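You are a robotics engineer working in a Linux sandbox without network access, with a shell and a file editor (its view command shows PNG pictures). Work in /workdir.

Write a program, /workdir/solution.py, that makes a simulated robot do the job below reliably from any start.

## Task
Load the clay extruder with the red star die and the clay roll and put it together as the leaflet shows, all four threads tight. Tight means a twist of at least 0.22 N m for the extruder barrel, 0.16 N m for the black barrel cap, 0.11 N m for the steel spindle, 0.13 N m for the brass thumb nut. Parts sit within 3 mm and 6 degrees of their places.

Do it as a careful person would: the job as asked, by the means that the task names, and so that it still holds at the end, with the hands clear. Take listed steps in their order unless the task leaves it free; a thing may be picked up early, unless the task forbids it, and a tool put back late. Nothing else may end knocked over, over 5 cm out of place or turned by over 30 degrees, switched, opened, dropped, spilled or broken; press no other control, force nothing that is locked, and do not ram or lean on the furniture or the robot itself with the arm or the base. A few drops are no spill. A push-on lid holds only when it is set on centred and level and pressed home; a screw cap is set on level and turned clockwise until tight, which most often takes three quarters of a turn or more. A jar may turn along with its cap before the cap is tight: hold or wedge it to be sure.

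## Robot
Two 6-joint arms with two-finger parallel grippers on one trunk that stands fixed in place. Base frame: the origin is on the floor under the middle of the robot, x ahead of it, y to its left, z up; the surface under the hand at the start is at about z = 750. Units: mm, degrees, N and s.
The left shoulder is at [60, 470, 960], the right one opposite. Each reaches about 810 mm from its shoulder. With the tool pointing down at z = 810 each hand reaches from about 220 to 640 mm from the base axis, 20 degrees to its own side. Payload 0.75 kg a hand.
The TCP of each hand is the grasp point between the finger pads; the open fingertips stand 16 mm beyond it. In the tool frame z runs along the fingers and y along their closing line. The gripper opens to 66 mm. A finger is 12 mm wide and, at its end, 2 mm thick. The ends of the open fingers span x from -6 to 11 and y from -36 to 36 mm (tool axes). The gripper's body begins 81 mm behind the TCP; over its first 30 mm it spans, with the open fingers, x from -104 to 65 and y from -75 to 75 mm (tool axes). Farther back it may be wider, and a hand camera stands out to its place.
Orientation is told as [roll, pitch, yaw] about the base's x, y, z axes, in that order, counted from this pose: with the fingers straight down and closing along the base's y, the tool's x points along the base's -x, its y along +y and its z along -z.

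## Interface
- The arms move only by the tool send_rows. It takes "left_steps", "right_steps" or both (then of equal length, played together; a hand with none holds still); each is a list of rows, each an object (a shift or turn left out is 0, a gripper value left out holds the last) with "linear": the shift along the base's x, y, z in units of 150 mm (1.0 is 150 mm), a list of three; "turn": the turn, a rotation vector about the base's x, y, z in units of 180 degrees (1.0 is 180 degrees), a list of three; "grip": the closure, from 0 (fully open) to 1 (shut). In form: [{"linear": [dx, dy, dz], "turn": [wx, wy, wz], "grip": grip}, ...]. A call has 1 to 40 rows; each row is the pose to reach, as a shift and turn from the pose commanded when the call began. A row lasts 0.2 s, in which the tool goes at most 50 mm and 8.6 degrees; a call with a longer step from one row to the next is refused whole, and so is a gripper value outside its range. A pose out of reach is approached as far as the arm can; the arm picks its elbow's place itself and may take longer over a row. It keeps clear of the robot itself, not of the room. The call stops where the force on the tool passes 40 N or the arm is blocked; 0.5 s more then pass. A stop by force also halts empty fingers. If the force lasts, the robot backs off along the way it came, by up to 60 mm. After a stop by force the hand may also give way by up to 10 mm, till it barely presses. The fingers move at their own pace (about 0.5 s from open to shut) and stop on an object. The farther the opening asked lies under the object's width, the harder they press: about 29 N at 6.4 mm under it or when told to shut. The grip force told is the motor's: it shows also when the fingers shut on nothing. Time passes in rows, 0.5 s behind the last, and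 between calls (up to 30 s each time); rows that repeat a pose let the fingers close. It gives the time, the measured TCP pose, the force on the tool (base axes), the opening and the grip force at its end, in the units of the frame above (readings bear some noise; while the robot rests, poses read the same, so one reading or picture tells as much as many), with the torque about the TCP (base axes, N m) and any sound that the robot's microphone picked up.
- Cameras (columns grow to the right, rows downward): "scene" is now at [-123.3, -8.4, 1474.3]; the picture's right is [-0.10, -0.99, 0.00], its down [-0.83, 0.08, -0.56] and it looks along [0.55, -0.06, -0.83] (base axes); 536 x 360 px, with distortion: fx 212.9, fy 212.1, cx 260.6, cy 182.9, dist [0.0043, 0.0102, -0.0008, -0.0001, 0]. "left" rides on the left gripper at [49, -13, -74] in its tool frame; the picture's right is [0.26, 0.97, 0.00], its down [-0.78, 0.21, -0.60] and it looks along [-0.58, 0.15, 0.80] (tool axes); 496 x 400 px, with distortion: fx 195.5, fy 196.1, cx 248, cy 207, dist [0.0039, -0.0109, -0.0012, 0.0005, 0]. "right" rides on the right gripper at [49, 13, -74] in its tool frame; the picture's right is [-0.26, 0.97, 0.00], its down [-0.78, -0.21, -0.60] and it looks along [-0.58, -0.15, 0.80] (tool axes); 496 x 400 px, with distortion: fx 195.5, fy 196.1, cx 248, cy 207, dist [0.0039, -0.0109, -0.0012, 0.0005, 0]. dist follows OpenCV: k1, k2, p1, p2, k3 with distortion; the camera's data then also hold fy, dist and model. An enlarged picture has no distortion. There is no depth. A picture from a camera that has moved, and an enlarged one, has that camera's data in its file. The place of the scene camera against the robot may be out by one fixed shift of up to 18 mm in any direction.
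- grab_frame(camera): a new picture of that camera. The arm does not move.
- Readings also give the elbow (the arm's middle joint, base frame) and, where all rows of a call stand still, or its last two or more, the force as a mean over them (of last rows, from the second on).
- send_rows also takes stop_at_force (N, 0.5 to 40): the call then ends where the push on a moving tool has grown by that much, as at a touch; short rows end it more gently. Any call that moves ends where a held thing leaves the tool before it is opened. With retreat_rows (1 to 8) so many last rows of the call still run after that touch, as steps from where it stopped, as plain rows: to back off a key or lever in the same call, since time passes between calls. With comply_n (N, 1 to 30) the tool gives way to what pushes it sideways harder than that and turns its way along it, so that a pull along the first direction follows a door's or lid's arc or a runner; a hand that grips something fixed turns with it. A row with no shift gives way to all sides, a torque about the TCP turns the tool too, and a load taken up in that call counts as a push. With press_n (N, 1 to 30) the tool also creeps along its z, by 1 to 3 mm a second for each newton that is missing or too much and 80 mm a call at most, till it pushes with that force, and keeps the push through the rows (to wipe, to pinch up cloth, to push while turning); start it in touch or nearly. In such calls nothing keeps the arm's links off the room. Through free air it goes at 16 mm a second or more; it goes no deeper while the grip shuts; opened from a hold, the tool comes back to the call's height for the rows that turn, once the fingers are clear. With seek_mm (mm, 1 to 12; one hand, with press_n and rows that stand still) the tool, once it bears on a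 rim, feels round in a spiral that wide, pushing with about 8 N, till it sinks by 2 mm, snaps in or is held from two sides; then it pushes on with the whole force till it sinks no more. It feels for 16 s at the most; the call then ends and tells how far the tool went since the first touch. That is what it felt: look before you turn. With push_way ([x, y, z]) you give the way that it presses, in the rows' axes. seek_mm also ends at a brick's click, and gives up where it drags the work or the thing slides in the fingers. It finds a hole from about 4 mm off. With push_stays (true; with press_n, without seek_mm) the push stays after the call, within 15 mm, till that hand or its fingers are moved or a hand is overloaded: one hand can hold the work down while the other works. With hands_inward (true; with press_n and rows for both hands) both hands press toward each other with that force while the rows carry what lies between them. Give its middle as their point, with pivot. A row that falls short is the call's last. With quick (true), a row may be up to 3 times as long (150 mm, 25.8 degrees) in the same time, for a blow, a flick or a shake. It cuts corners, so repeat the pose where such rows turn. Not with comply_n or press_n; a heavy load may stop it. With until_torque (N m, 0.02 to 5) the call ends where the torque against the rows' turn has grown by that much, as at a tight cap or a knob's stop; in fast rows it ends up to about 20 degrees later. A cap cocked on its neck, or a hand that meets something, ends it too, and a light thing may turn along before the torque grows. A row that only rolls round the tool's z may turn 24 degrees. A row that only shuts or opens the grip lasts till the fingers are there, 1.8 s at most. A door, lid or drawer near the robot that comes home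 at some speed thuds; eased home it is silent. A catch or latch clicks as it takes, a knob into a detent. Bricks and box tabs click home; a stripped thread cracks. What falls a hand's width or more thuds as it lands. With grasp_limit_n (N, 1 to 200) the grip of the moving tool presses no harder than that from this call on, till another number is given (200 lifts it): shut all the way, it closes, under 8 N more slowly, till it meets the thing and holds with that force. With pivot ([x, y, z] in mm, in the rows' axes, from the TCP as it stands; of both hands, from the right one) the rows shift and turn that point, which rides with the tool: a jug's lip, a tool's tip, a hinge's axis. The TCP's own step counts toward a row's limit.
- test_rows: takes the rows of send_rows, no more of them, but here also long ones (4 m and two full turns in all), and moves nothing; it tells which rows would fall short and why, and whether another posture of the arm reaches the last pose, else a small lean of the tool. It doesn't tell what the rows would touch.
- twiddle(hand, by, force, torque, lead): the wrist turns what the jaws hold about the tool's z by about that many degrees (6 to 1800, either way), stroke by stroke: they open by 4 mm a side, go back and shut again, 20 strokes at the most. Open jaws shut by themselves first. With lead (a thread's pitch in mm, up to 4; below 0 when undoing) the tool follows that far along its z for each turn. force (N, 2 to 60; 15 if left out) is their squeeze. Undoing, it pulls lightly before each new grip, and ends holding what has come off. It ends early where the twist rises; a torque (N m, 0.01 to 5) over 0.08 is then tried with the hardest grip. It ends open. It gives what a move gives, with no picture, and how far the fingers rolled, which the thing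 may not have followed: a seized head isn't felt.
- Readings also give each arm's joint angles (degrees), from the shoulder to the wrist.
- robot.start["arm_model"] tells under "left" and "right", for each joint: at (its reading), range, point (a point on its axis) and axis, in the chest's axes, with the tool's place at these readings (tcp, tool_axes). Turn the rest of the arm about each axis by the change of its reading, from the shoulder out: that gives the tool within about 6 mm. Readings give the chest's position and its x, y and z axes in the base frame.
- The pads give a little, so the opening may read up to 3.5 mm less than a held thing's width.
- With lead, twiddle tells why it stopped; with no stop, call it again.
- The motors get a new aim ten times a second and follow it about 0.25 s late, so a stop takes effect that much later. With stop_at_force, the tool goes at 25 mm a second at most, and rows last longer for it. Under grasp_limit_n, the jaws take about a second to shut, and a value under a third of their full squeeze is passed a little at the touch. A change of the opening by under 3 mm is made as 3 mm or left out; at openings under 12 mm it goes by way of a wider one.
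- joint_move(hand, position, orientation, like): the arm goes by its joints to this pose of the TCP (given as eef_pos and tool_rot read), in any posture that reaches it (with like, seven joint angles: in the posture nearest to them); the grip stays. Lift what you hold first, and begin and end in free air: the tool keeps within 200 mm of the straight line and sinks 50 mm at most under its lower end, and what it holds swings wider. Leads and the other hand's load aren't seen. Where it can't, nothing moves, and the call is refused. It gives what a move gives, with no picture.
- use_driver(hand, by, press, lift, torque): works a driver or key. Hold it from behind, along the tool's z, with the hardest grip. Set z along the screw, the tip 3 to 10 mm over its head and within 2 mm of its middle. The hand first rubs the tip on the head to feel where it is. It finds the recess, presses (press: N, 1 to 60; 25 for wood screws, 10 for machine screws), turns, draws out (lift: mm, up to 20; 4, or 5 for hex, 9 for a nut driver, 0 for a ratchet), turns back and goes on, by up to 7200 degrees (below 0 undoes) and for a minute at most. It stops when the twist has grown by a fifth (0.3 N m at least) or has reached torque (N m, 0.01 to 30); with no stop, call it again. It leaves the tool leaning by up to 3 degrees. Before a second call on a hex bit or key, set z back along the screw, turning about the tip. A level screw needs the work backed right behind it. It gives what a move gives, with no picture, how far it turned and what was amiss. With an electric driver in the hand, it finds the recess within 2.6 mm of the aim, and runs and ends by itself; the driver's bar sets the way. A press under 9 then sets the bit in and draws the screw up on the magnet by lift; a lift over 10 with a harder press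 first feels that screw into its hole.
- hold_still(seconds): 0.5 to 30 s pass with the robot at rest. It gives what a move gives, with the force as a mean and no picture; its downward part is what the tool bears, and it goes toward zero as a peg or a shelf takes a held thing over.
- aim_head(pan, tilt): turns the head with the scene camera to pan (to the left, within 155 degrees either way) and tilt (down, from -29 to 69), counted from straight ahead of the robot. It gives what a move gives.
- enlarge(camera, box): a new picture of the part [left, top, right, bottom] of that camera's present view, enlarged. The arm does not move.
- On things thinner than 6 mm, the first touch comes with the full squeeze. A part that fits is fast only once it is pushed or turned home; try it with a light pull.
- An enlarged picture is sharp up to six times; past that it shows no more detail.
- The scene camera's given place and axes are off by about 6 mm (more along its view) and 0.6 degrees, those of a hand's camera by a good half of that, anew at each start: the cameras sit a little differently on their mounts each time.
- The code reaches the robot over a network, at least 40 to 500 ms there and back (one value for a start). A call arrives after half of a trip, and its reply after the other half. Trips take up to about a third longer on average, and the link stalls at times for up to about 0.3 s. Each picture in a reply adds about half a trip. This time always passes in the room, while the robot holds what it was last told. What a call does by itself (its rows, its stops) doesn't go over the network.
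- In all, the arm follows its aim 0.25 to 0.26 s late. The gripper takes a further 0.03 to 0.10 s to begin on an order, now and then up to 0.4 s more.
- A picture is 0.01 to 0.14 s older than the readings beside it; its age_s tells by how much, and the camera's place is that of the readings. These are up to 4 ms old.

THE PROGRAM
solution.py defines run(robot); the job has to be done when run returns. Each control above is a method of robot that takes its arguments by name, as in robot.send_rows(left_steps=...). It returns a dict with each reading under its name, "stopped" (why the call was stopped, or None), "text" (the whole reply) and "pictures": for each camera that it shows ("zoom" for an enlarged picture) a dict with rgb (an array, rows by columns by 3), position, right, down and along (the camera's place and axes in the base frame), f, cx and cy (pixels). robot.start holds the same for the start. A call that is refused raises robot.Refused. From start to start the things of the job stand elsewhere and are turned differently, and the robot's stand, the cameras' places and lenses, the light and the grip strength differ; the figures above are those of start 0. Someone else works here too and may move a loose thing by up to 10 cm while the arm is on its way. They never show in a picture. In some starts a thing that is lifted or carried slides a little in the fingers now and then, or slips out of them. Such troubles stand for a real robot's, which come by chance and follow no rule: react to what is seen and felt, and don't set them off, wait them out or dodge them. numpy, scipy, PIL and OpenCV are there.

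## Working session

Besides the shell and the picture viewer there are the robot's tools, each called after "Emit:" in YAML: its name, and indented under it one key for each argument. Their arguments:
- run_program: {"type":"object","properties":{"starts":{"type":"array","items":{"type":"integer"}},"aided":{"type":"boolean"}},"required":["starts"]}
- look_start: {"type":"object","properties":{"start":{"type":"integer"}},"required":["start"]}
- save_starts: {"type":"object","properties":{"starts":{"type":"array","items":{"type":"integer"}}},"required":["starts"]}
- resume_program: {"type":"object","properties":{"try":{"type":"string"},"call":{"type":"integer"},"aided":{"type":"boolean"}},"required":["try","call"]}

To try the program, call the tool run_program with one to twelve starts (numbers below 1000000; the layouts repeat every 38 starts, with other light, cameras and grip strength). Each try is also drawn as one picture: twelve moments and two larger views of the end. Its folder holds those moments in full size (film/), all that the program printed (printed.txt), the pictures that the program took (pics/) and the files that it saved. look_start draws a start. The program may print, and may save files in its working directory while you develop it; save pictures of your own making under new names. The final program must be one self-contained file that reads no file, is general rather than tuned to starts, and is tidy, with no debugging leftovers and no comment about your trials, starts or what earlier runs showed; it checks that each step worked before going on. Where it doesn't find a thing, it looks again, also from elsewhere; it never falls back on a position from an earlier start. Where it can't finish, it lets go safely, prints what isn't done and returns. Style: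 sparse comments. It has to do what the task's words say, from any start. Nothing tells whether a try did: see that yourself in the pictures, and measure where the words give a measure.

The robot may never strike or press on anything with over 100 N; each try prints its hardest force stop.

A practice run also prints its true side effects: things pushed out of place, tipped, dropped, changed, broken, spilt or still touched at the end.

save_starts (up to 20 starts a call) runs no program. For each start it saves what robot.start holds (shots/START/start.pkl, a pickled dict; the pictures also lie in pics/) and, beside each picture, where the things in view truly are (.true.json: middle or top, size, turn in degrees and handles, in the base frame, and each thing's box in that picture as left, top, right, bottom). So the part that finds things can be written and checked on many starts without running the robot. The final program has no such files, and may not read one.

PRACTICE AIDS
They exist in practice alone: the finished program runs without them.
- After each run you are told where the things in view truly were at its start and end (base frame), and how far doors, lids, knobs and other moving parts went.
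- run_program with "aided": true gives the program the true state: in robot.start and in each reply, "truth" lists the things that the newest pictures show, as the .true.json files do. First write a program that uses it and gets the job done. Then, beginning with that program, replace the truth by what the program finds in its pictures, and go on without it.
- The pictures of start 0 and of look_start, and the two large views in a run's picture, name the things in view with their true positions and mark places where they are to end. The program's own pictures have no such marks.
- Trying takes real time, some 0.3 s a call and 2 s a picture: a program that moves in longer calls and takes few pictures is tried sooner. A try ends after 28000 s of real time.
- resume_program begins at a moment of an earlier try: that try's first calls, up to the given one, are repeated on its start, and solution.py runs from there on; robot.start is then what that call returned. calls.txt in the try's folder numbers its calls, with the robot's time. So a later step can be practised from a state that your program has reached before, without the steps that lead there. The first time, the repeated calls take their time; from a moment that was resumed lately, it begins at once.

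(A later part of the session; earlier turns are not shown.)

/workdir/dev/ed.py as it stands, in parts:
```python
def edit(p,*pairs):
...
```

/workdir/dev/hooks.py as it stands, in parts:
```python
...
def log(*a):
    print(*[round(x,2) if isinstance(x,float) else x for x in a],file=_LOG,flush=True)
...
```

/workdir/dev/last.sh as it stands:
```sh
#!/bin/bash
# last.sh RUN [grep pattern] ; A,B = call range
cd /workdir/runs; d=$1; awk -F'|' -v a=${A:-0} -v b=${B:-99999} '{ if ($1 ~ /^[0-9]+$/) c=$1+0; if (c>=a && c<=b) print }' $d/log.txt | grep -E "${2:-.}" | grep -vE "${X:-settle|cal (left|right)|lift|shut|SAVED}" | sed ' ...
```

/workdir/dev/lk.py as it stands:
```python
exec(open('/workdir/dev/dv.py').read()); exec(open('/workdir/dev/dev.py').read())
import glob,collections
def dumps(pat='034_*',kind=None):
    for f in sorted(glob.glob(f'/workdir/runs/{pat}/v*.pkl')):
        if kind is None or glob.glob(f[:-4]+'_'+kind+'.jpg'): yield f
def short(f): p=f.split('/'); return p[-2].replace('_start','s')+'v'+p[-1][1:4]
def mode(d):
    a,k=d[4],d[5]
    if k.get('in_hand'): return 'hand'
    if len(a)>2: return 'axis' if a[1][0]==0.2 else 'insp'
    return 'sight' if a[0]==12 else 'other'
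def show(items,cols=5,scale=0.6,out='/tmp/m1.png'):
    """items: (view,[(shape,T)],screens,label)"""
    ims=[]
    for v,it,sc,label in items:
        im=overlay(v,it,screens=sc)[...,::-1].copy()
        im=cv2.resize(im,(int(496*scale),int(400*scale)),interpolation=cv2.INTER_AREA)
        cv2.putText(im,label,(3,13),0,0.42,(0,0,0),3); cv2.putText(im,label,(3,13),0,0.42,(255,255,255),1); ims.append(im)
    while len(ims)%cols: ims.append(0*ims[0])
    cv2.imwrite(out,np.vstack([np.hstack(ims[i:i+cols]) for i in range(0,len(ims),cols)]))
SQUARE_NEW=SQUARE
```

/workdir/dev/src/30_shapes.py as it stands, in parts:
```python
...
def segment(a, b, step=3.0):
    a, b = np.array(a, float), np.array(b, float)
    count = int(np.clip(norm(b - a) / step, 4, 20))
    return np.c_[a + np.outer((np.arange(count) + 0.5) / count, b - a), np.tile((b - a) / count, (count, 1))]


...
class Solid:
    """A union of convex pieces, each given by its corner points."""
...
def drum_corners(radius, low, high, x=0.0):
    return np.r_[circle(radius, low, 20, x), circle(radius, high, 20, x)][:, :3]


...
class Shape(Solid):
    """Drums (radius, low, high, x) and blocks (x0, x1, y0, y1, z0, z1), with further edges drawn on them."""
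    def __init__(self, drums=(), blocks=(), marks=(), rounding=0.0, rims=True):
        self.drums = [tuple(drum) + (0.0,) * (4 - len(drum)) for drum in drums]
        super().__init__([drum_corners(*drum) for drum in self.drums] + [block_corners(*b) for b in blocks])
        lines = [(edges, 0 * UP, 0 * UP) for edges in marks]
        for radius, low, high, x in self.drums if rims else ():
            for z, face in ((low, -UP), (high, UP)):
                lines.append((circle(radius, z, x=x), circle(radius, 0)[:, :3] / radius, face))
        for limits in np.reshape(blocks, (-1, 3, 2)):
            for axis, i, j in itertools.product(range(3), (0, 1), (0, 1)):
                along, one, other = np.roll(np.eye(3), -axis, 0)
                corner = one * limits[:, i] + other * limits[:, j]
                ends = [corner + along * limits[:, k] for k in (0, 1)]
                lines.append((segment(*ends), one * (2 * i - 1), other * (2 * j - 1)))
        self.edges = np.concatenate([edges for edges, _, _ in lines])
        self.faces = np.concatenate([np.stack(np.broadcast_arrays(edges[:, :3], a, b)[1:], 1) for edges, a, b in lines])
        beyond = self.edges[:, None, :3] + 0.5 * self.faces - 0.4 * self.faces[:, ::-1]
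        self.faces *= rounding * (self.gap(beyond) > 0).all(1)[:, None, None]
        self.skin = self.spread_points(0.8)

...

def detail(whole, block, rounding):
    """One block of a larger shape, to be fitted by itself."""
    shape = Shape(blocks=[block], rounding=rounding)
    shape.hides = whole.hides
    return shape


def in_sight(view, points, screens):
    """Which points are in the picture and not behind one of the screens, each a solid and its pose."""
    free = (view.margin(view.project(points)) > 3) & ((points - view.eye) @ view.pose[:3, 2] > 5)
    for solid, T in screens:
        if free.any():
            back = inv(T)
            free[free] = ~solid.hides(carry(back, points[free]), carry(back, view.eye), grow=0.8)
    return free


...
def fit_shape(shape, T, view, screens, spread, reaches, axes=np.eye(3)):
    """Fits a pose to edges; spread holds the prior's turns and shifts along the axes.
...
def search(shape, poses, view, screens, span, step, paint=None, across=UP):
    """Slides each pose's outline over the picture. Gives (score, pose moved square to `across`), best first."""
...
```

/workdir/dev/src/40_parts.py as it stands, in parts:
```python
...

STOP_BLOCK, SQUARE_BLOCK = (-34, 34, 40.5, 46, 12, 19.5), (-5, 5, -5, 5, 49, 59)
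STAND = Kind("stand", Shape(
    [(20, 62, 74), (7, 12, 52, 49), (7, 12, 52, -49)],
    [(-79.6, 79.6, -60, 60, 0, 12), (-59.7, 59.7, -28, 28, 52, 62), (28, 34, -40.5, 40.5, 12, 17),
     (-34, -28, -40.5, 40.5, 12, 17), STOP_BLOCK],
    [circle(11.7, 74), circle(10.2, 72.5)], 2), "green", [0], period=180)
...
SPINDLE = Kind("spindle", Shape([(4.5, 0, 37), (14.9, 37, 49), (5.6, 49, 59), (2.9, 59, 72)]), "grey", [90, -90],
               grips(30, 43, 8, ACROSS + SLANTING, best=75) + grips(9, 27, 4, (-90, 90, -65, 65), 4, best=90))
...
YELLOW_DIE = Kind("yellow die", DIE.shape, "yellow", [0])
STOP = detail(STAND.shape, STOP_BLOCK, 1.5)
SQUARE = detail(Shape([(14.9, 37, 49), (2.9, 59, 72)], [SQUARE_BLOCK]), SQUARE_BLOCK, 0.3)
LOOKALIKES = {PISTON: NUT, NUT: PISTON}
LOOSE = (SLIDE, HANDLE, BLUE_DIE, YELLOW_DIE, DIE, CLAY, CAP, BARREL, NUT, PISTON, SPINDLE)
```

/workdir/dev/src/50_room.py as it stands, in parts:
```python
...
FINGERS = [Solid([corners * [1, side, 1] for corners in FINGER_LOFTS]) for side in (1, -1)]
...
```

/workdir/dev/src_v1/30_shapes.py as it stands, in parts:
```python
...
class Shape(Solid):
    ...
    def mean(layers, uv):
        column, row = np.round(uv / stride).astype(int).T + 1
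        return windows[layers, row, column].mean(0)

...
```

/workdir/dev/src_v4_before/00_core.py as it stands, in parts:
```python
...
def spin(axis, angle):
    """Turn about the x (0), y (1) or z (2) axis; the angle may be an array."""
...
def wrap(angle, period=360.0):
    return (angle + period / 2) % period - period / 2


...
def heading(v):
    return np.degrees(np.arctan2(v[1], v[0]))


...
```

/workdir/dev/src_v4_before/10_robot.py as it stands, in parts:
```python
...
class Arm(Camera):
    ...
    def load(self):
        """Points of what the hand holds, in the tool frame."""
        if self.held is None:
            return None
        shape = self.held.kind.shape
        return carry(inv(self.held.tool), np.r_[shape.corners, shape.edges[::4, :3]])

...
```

View /tmp/m1.png

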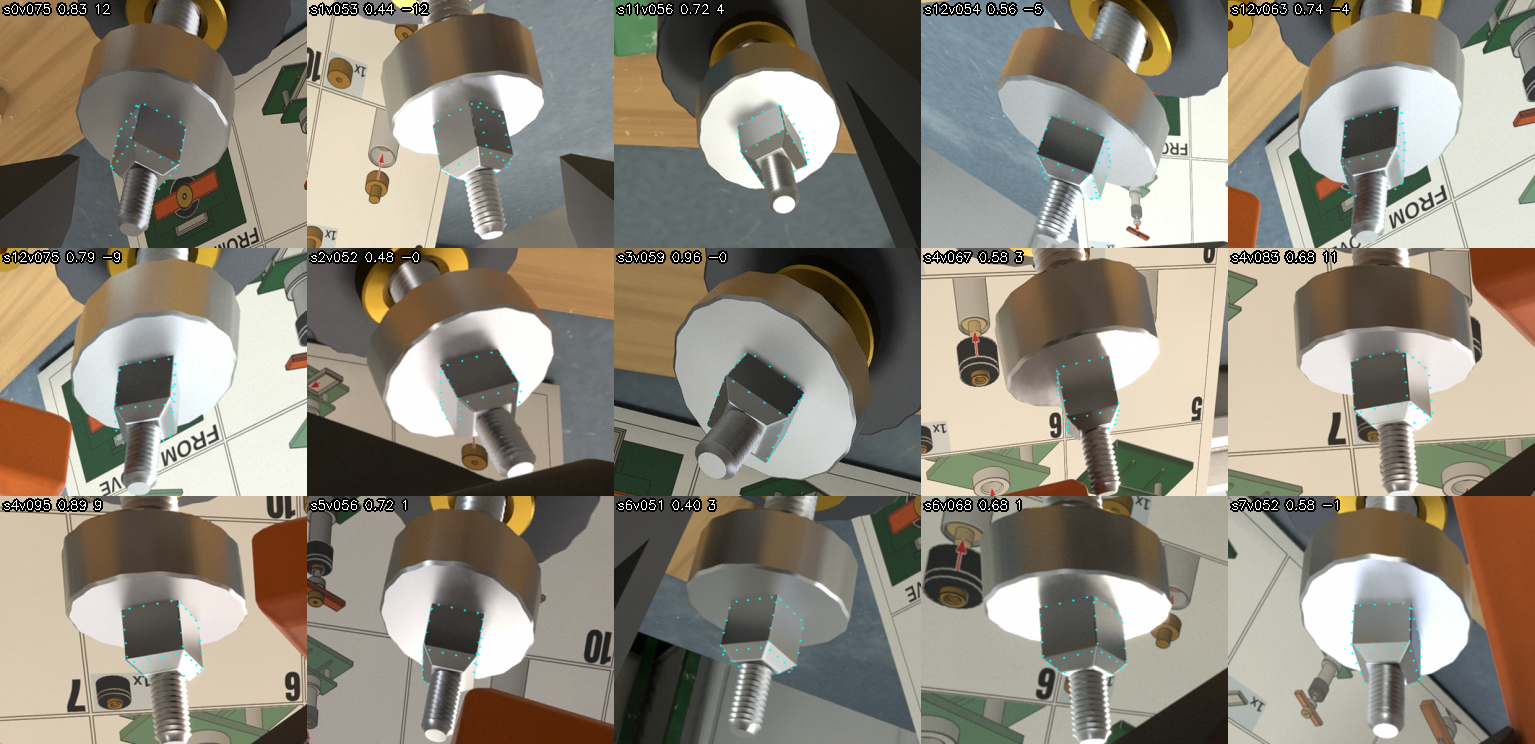

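```bash
cd /workdir/dev; cat > /tmp/e.py <<'EOF'
exec(open('/workdir/dev/ed.py').read())
edit('30_shapes.py',
("for limits in np.reshape(blocks, (-1, 3, 2)):","for limits in np.reshape(blocks, (-1, 3, 2)) if rims else ():"),
(("def detail(","def in_sight("),'''def detail(whole, shape):
    """A piece of a larger solid, to be fitted by itself."""
    shape.hides = whole.hides
    return shape


def tapered_square(*levels):
    """Corners and edges of a post with these (half width, height)."""
    rings = [[(x * half, y * half, z) for x, y in ((1, 1), (-1, 1), (-1, -1), (1, -1))] for half, z in levels]
    edges = [segment(ring[k - 1], ring[k], 1.2) for ring in rings for k in range(4)]
    edges += [segment(a, b, 1.0) for low, high in zip(rings, rings[1:]) for a, b in zip(low, high)]
    return np.reshape(rings, (-1, 3)), edges


'''))
edit('40_parts.py',(("STOP = detail","LOOKALIKES = "),'''STOP = detail(STAND.shape, Shape(blocks=[STOP_BLOCK], rounding=1.5))
SQUARE_CORNERS, SQUARE_EDGES = tapered_square((5, 49), (5, 58), (3, 61))
SQUARE = detail(Solid([SQUARE_CORNERS, drum_corners(2.9, 59, 72)]), Shape([], [(-5, 5, -5, 5, 49, 61)], SQUARE_EDGES, rims=False))
'''),("STOP_BLOCK, SQUARE_BLOCK = (-34, 34, 40.5, 46, 12, 19.5), (-5, 5, -5, 5, 49, 59)","STOP_BLOCK = (-34, 34, 40.5, 46, 12, 19.5)"))
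EOF
python3 /tmp/e.py
cat > sq.py <<'EOF'
exec(open('/workdir/dev/lk.py').read())
import re
D=[]
for f in dumps('034_*',kind='spindle'):
    d=load(f)
    if len(d[3])!=18: continue
    v,sc=d[:2]; sc=[(FINGERS[i],X) if i<2 else (s_,X) for i,(s_,X) in enumerate(sc)]
    run=f.split('/')[-2]; end=open(f'/workdir/runs/{run}/log.txt').read().strip().split('\n')[-1]
    ts=re.findall(r'unseen|T\(.*?tilt\d+',end); yaw=float(re.search(r'yaw(-?\d+)',ts[5])[1])
    yaw+={'034_start0':10,'034_start4':7}.get(run,0)
    s0,place=fit_shape(SPINDLE.shape,d[3][0],v,sc,(.2,.2,.2,1,1,1),(1.5,.8,.45))
    D.append((f,v,sc,place,yaw))
def make(q,z1,t,z2,z0=49):
    c,e=tapered_square((q,z0),(q,z1),(t,z2)); return detail(Solid([c,drum_corners(2.9,59,72)]),Shape([],[(-5,5,-5,5,49,61)],e,rims=False))
if sys.argv[1]=='fit':
    p=dict(q=5,z1=58,t=3,z2=61)
    def score(p):
        sh=make(**p); return np.mean([fit_shape(sh,P@spin(2,y-heading(P[:3,0])),v,sc,(.1,.1,2,.5,.5,.5),(1,.5,.25))[0] for f,v,sc,P,y in D])
    for steps in ((-1,-.5,.5,1),(-.4,-.2,.2,.4),(-.2,-.1,.1,.2)):
        for k in p:
            p[k]=round(p[k]+max([(score({**p,k:p[k]+s}),s) for s in (0,)+steps])[1],2)
        print(p,score(p))
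else:
  E=[]
  for f,v,sc,P,y in D:
    fits=[fit_shape(SQUARE,P@spin(2,a),v,sc,eval(sys.argv[2]),eval(sys.argv[3])) for a in range(0,90,6)]
    e=np.array([wrap(heading(T[:3,0])-y,90) for s,T in fits]); S=np.array([s for s,T in fits]); b=S.argmax()
    far=np.abs(wrap(e-e[b],90))>12
    if S[b]>0: E.append((e[b],S[b],S[far].max()))
  E=np.array(E); print(E[:,0].round(0)); print('std',E[:,0].std().round(2),'S',np.percentile(E[:,1],[0,10,50]).round(2),'margin',np.percentile(E[:,1]-E[:,2],[0,10,50]).round(2))
EOF
python3 sq.py fit
```

```text
{'q': 5, 'z1': 58, 't': 3, 'z2': 60.5} 0.825758404344306
{'q': 5, 'z1': 58, 't': 3.2, 'z2': 60.5} 0.8258332083314543
{'q': 4.9, 'z1': 58, 't': 3.1, 'z2': 60.6} 0.8465691713753933
```

```bash
cd /workdir/dev; sed -i 's/tapered_square((5, 49), (5, 58), (3, 61))/tapered_square((4.9, 49), (4.9, 58), (3.1, 60.6))/' src/40_parts.py; for a in "(.1,.1,3,.25,.25,.25) (.8,.45,.3)" "(.1,.1,5,.6,.6,.6) (1,.5,.25)" "(.1,.1,8,.6,.6,.6) (1,.6,.4,.25,.25)" "(.1,.1,8,1,1,1) (1.5,.8,.45,.3)"; do python3 sq.py t $a; done
```

```text
[-1. -1.  3.  2.  1.  1. -0.  0.  0.  0. -2. -0. -0.  3.  0. -4. -3. -1.  0. -3.  5.  3. -1.  1.  6.  4.  4. -2. -1. -0. -4. -1.  1.  2.]
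std 2.37 S [0.62 0.78 0.87] margin [0.12 0.25 0.36]
[-0. -1.  2.  4.  1.  1. -0.  0.  0.  0. -1. -0. -0.  1.  0. -3.  0.  1. -2.  2.  5.  0. -1.  1.  3.  2.  1. -2. -1. -0.  6. -1. -2.  0.]
std 1.86 S [0.64 0.78 0.85] margin [0.16 0.29 0.41]
[-1. -1.  1.  2. -0.  1. -0. -0.  0.  0. -1. -0. -0. -0.  0. -2.  0.  1. -2. -1.  5.  0. -1.  1.  5.  2.  2. -2. -1. -0.  4. -1. -2.  0.]
std 1.71 S [0.73 0.79 0.85] margin [0.2  0.3  0.43]
[-1. -1.  2.  2.  1. -0. -2. -0.  0.  0.  1. -0. -0.  2.  0.  1.  0.  1.  3.  4.  5.  0. -1.  0.  2.  2.  1. -2. -1. -0.  6.  1. -2. -1.]
std 1.8 S [0.73 0.82 0.89] margin [0.12 0.22 0.38]
```

```bash
cd /workdir/dev; for s in 4 5 0 3; do echo "== $s"; A=$(grep "placing" ../runs/034_start$s/log.txt | awk -F'|' -v a=$(grep "plan catch" ../runs/034_start$s/log.txt | head -1 | sed 's/|.*//') '$1>a{print $1; exit}') X="settle|cal (left|right)|lift|shut|SAVED|down [2-9]|down 1[0-4]|END" W=120 N=17 ./last.sh 034_start$s; done
```

```text
== 4
1059|2026 look v112 catch slide 0.7 [-0.3 -0.1 -0.3] [-1.1 -2.7 0.3]
1059|2026 placing 1.6 [72.5 40.7 88.0 -50.5 50.7 106.1]
1067|2038 look v113 catch slide 0.7 [0. 0.2 0.6] [-0.2 0.1 0.1]
1074|2048 over [0.4 0.0 7.0] [-0.2 0.3 0.1]
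1075|2049 down 0 [-0.9 1.1 -0.8] [0.1 0.3 0.0] [-0.5 2.5 4.]
1076|2054 slide [-0.0 -8.8 10.6] [-6.8 11.6 3.9]
1079|2056 look v114 catch slide 0.7 [-0.1 0.3 -0.2] [-0.4 -0.1 -0.1]
1080|2056 rest [2.6 0.1 -1.3] 0.5 T(-19,-1) z12-29 yaw-90 tilt0
1085|2063 look v115 catch slide 0.6 [-0.1 -0.3 -0.3] [-0.5 0.1 -0.3]
1088|2066 look v116 stand 0.6 [-0.1 0. -0.4] [2. 0.7 0.1]
1090|2068 look v117 catch slide 0.6 [0.1 -0.7 1.2] [-5.4 -2.2 -0.1]
1091|2068 inspect 0.6 [-5.3 -2.2 -0.1] T(-19,-1) z12-28 yaw-90 tilt0
== 5
814|1258 look v86 catch slide 0.6 [-0.2 -0. -0.3] [0.1 0.8 1.3]
814|1258 placing 2.7 [63.6 42.9 85.3 -53.6 45.3 99.4]
819|1264 look v87 catch slide 0.7 [0.3 3.4 0.6] [-0.7 0.3 -2.8]
827|1273 over [-4.6 -1.6 4.9] [-0.2 0.2 -0.2]
828|1274 down 0 [-4.1 -2.4 3.6] [-0.5 -0.0 -0.0] [-19.5 17.3 12.5]
829|1278 down 1 [5.5 1.9 2.7] [0.1 -0.3 -0.6] [-5.8 10.7 3.9]
830|1279 down 0 [4.6 -0.9 1.6] [-0.0 -0.7 -0.7] [-2.6 2.4 4.7]
831|1283 down 1 [4.3 -0.5 0.9] [0.0 -0.4 -0.6] [-6.2 9.8 3.4]
832|1287 slide [-0.5 2.2 12.8] [-7.9 11.1 4.3]
835|1289 look v88 catch slide 0.6 [-0.8 0.2 0.] [-0.9 -0.3 0.1]
836|1289 rest [14.4 -0.7 1.9] 0.8 T(6,-3) z13-42 yaw-95 tilt6
841|1294 look v89 catch slide 0.5 [0.7 -0.8 -2.9] [11.8 -0.2 0.8]
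844|1297 look v90 stand 0.6 [0.1 0. 1.2] [0.2 0.6 0.6]
846|1299 look v91 catch slide 0.3 [0.2 0. -0.6] [-0.4 0.3 0.1]
847|1299 inspect 0.3 [-0.4 0.3 0.0] T(7,-3) z12-39 yaw-96 tilt6
survey sta0.7 die1.2 die1.19
857|1304 fallen? catch slide 0.21
== 0
1033|1703 look v105 catch slide 0.6 [-0.5 0.3 -1.1] [0.7 -0.1 0.9]
1033|1703 placing 13.6 [71.3 43.0 83.1 -46.5 56.0 106.5]
1039|1713 look v106 catch slide 0.7 [0.4 -0.2 0.4] [-0.4 0. -0.3]
1044|1720 over [-0.2 -0.5 9.1] [-0.3 -0.0 0.0]
1045|1721 down 0 [-1.1 -0.6 2.7] [-0.0 0.2 -0.2] [-5.3 9.7 3.5]
1046|1722 down 0 [-0.2 -1.0 -1.3] [-0.2 0.1 -0.2] [-6. 8.7 5.2]
1047|1726 slide [1.6 -15.5 10.2] [-13.3 15.4 7.]
1050|1728 look v107 catch slide 0.8 [0.4 -0.7 -0.] [3.3 0.6 1.4]
1051|1728 rest [-0.3 -1.2 -0.1] 0.4 T(-14,-2) z12-28 yaw96 tilt0
1056|1734 look v108 catch slide 0.7 [0.2 -0.2 0.5] [-0.4 -1. -0.5]
1060|1738 look v109 stand 0.7 [-0. 0. 0.] [0.2 -0.3 -0.1]
1062|1739 look v110 catch slide 0.7 [0.1 -0.4 0.5] [-6.6 -2.6 0.2]
1063|1739 inspect 0.7 [-6.7 -1.8 0.1] T(-14,-2) z12-28 yaw96 tilt0
1063|1739 TROUBLE the catch slide is not seated put_in/inspect Trouble
survey sta0.7 die1.2 die1.19
1076|1748 plan catch slide 7.4 5.1 right -40 [-51.8 0. 22.9] None
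1080|1756 look v112 stand 0.6 [0.2 0.1 -0.2] [-0.1 -0.1 -0.2]
== 3
739|1323 look v76 catch slide 0.8 [-0. 0.2 -0.2] [0.4 1.2 0.4]
739|1323 placing 1.9 [64.3 27.5 115.8 -67.3 37.4 120.2]
744|1330 look v77 catch slide 0.8 [0.1 0. 0.3] [-0.2 0.2 0.2]
753|1344 over [0.7 -0.0 6.1] [-0.0 -0.1 -0.2]
754|1345 down 0 [-0.0 0.0 0.5] [-0. -0.0 -0.0] [-4.2 6.8 6.]
755|1349 slide [2.2 -13.1 12.4] [-11.7 10.3 9.4]
758|1352 look v78 catch slide 0.8 [-0.1 0.2 -0.1] [-0.6 0. 0.1]
759|1352 rest [-1.6 -2.2 0.7] 0.1 T(-14,-1) z12-28 yaw90 tilt0
764|1359 look v79 catch slide 0.7 [-0.1 -0.2 -0.5] [-9.5 -2. 0.6]
767|1363 look v80 stand 0.5 [0.1 -0. -0.9] [-0.8 -1.5 0.4]
769|1365 look v81 catch slide 0.6 [0.6 -0.2 2.9] [-5.4 0.6 -0.4]
770|1365 inspect 0.6 [-5.3 0.5 -0.4] T(-14,-1) z12-28 yaw90 tilt0
770|1365 TROUBLE the catch slide is not seated put_in/inspect Trouble
survey sta0.7 die1.2 die1.19
783|1375 plan catch slide 7.9 5.2 left -52 [-53.4 0. 21.7] None
787|1388 look v83 stand 0.6 [-0.2 0.1 -0.2] [0.1 -0.5 -0.3]
791|1393 look v84 catch slide 0.7 [-0.9 -0.1 -2.5] [-0.3 -1.6 0.6]
```

```bash
cd /workdir/dev; grep -h TROUBLE ../runs/034_*/log.txt | sed 's/^[0-9|]* //' | sort | uniq -c | sort -rn | cut -c1-170; echo; A=$(grep "plan piston" ../runs/034_start1/log.txt | head -1 | sed 's/|.*//') X="cal " N=26 ./last.sh 034_start1; grep -h " clay 0" ../runs/034_*/log.txt | awk '{printf "%s ",$3}'
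```

```text
      8 TROUBLE the clay roll is nowhere to be seen fetch/seek Trouble
      7 TROUBLE the catch slide does not go in put_in Trouble
      5 TROUBLE the fingers missed the handle bar fetch/pick Trouble
      4 TROUBLE the handle bar is not seated put_in/inspect Trouble
      2 TROUBLE the red star die does not go in put_in Trouble
      2 TROUBLE the left arm: stopped in row 7 (left hand): the held thing left the tool; the commanded pose is now the measured one fetch/pick/lift/back_off/follow/check
      2 TROUBLE the handle bar does not go in put_in Trouble
      2 TROUBLE the fingers missed the piston fetch/pick Trouble
      2 TROUBLE the catch slide is not seated put_in/inspect Trouble
      2 TROUBLE the catch slide cannot be put in place as it is held put_in/bring Trouble
      1 TROUBLE the stand's rails are not to be seen put_in/inspect/find_rails Trouble
      1 TROUBLE the spindle is not between the fingers screw Trouble
      1 TROUBLE the right arm: stopped (right hand): the held thing left the tool; the commanded pose is now the measured one put_in/bring/find_axis/viewpoint/go/swing/ch
      1 TROUBLE the right arm: stopped (right hand): the force on the tool passed its limit at 40 N (the readings are from after the stop); the commanded pose is now the 
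      1 TROUBLE the red star die is not where it should be put_in/inspect/find_axis Trouble
      1 TROUBLE the left arm: stopped in row 18 (left hand): the held thing left the tool; the commanded pose is now the measured one put_in/insert/follow/check Trouble
      1 TROUBLE the left arm: stopped (left hand): the held thing left the tool; the commanded pose is now the measured one put_in/bring/find_axis/viewpoint/go/swing/swin
      1 TROUBLE the left arm cannot reach that far put_in/insert/line/line_path Trouble
      1 TROUBLE the handle bar is nowhere to be seen fetch/seek Trouble
      1 TROUBLE the catch slide is not where it was fetch/pick/sight Trouble
      1 TROUBLE no free way for the left arm put_in/bring/go/route Trouble
      1 TROUBLE cannot convert float NaN to integer put_in/bring/go/route/passable ValueError

292|401 plan piston 9.5 3.6 left -40 [-5.8 0. 30.9] None
296|409 look v23 piston 0.9 [-0. -0. -0.] [1.3 -1. 0.6]
298|411 look v24 thumb nut 0.6 [-0. -0. -0.] [-0.2 -0.9 -0.1]
301|414 settle [-1.3 -0.6 -1.4] [0.2 0. 0. -0.8 -0.0 0.8] [0.1 0.0 -0.1 -0.8 -0.1 0.9] [-0.0 0.0 -0.0 -0.0 -0.0 0.0]
302|415 settle [-1.1 -1.2 -0.4] [-0.1 0. 0.5 1.2 -0.1 -1.0] [-0.0 -0.0 0.2 0.6 -0.2 -0.9] [0.0 0.0 -0.0 -0.0 -0.0 -0.0]
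303|416 settle [-1.3 -0.6 -0.5] [0.1 0. 0. -0.3 0.2 0.5] [0.0 -0.0 0.0 -0.2 -0.0 0.5] [0. 0.0 0.0 0.1 -0.0 -0.0]
304|417 settle [-1.1 -0.8 -0.3] [0. 0. 0. 0.1 0.3 -0.1] [-0.0 0. -0.0 -0.1 0.6 -0.0] [0.0 0.0 0.0 0.0 0.0 -0.0]
305|418 settle [0.7 -0.9 -0.6] [0.1 0. 0. -0.1 -0.4 0.2] [0.1 0.0 -0.0 -0.5 -0.1 0.3] [0.0 0.0 0.0 0.1 -0.0 -0.0]
306|420 shut 0.0 16.8
306|420 TROUBLE the fingers missed the piston fetch/pick Trouble
survey sta0.8 die1.2 die1.2 nut1.2 sli1.1 bar1.0 cap1.0 spi1.0 pis0.83
318|426 plan piston 10.5 3.6 left -40 [-5.8 0. 30.9] None
322|434 look v26 piston 0.9 [-0. -0.1 0.] [0.9 -0.6 0.6]
324|436 look v27 thumb nut 0.7 [-0. -0. -0.] [-0.4 -1. -0.1]
326|438 settle [1.1 0.1 -1.3] [0.0 0. 1.2 0.7 -1.9 -0.7] [0.0 0.0 0.9 0.4 -1.7 -0.5] [0.0 0. 0.0 0.1 -0.0 -0.0]
328|440 settle [1.1 0.1 -1.3] [0.0 0. 0.4 0.2 -0.9 -0.5] [-0.0 -0.0 0.5 0.0 -0.9 -0.3] [0.0 0. 0.0 0.2 -0.1 -0.0]
329|442 settle [0.3 -1.0 0.2] [0. 0. 0. 0.4 0.0 -0.4] [0.0 0.0 0.3 0.3 -0.3 -0.4] [0.0 0. 0.0 0.3 -0.1 -0.1]
330|442 settle [0.5 -0.6 0.9] [0.0 0. -0.3 -0.1 0.3 0.1] [0.0 -0.0 -0.1 -0.1 0.3 0.1] [0.0 0. 0.0 0.3 -0.1 -0.1]
331|444 settle [1.3 -0.3 0.6] [-0.0 0. 0. 0.5 -0.1 -0.4] [-0.0 -0.0 0.0 0.3 -0.4 -0.3] [0.0 0. -0.0 0.3 -0.1 -0.1]
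332|444 shut 0.0 15.9
332|444 TROUBLE the fingers missed the piston fetch/pick Trouble
survey sta0.8 die1.2 die1.2 nut1.2 bar1.1 sli1.1 pis1.1 cap1.0 spi1.01
344|451 plan piston 11.0 3.6 left -52 [-7.4 0. 29.7] None
348|460 look v29 piston 0.9 [-0.1 -0. 0.] [1. -0.6 1.4]
350|461 look v30 thumb nut 0.8 [-0. 0. 0.] [-0.3 -3.9 -0.1]
353|465 settle [-1.8 -0.5 -1.9] [0.0 0. 0.7 0.3 -0.4 -0.3] [0.0 0.0 0.4 0.1 -0.3 -0.3] [-0. 0. -0.0 0.1 -0. -0.0]
0.99 0.99 0.98 0.98 0.99 0.99 
```

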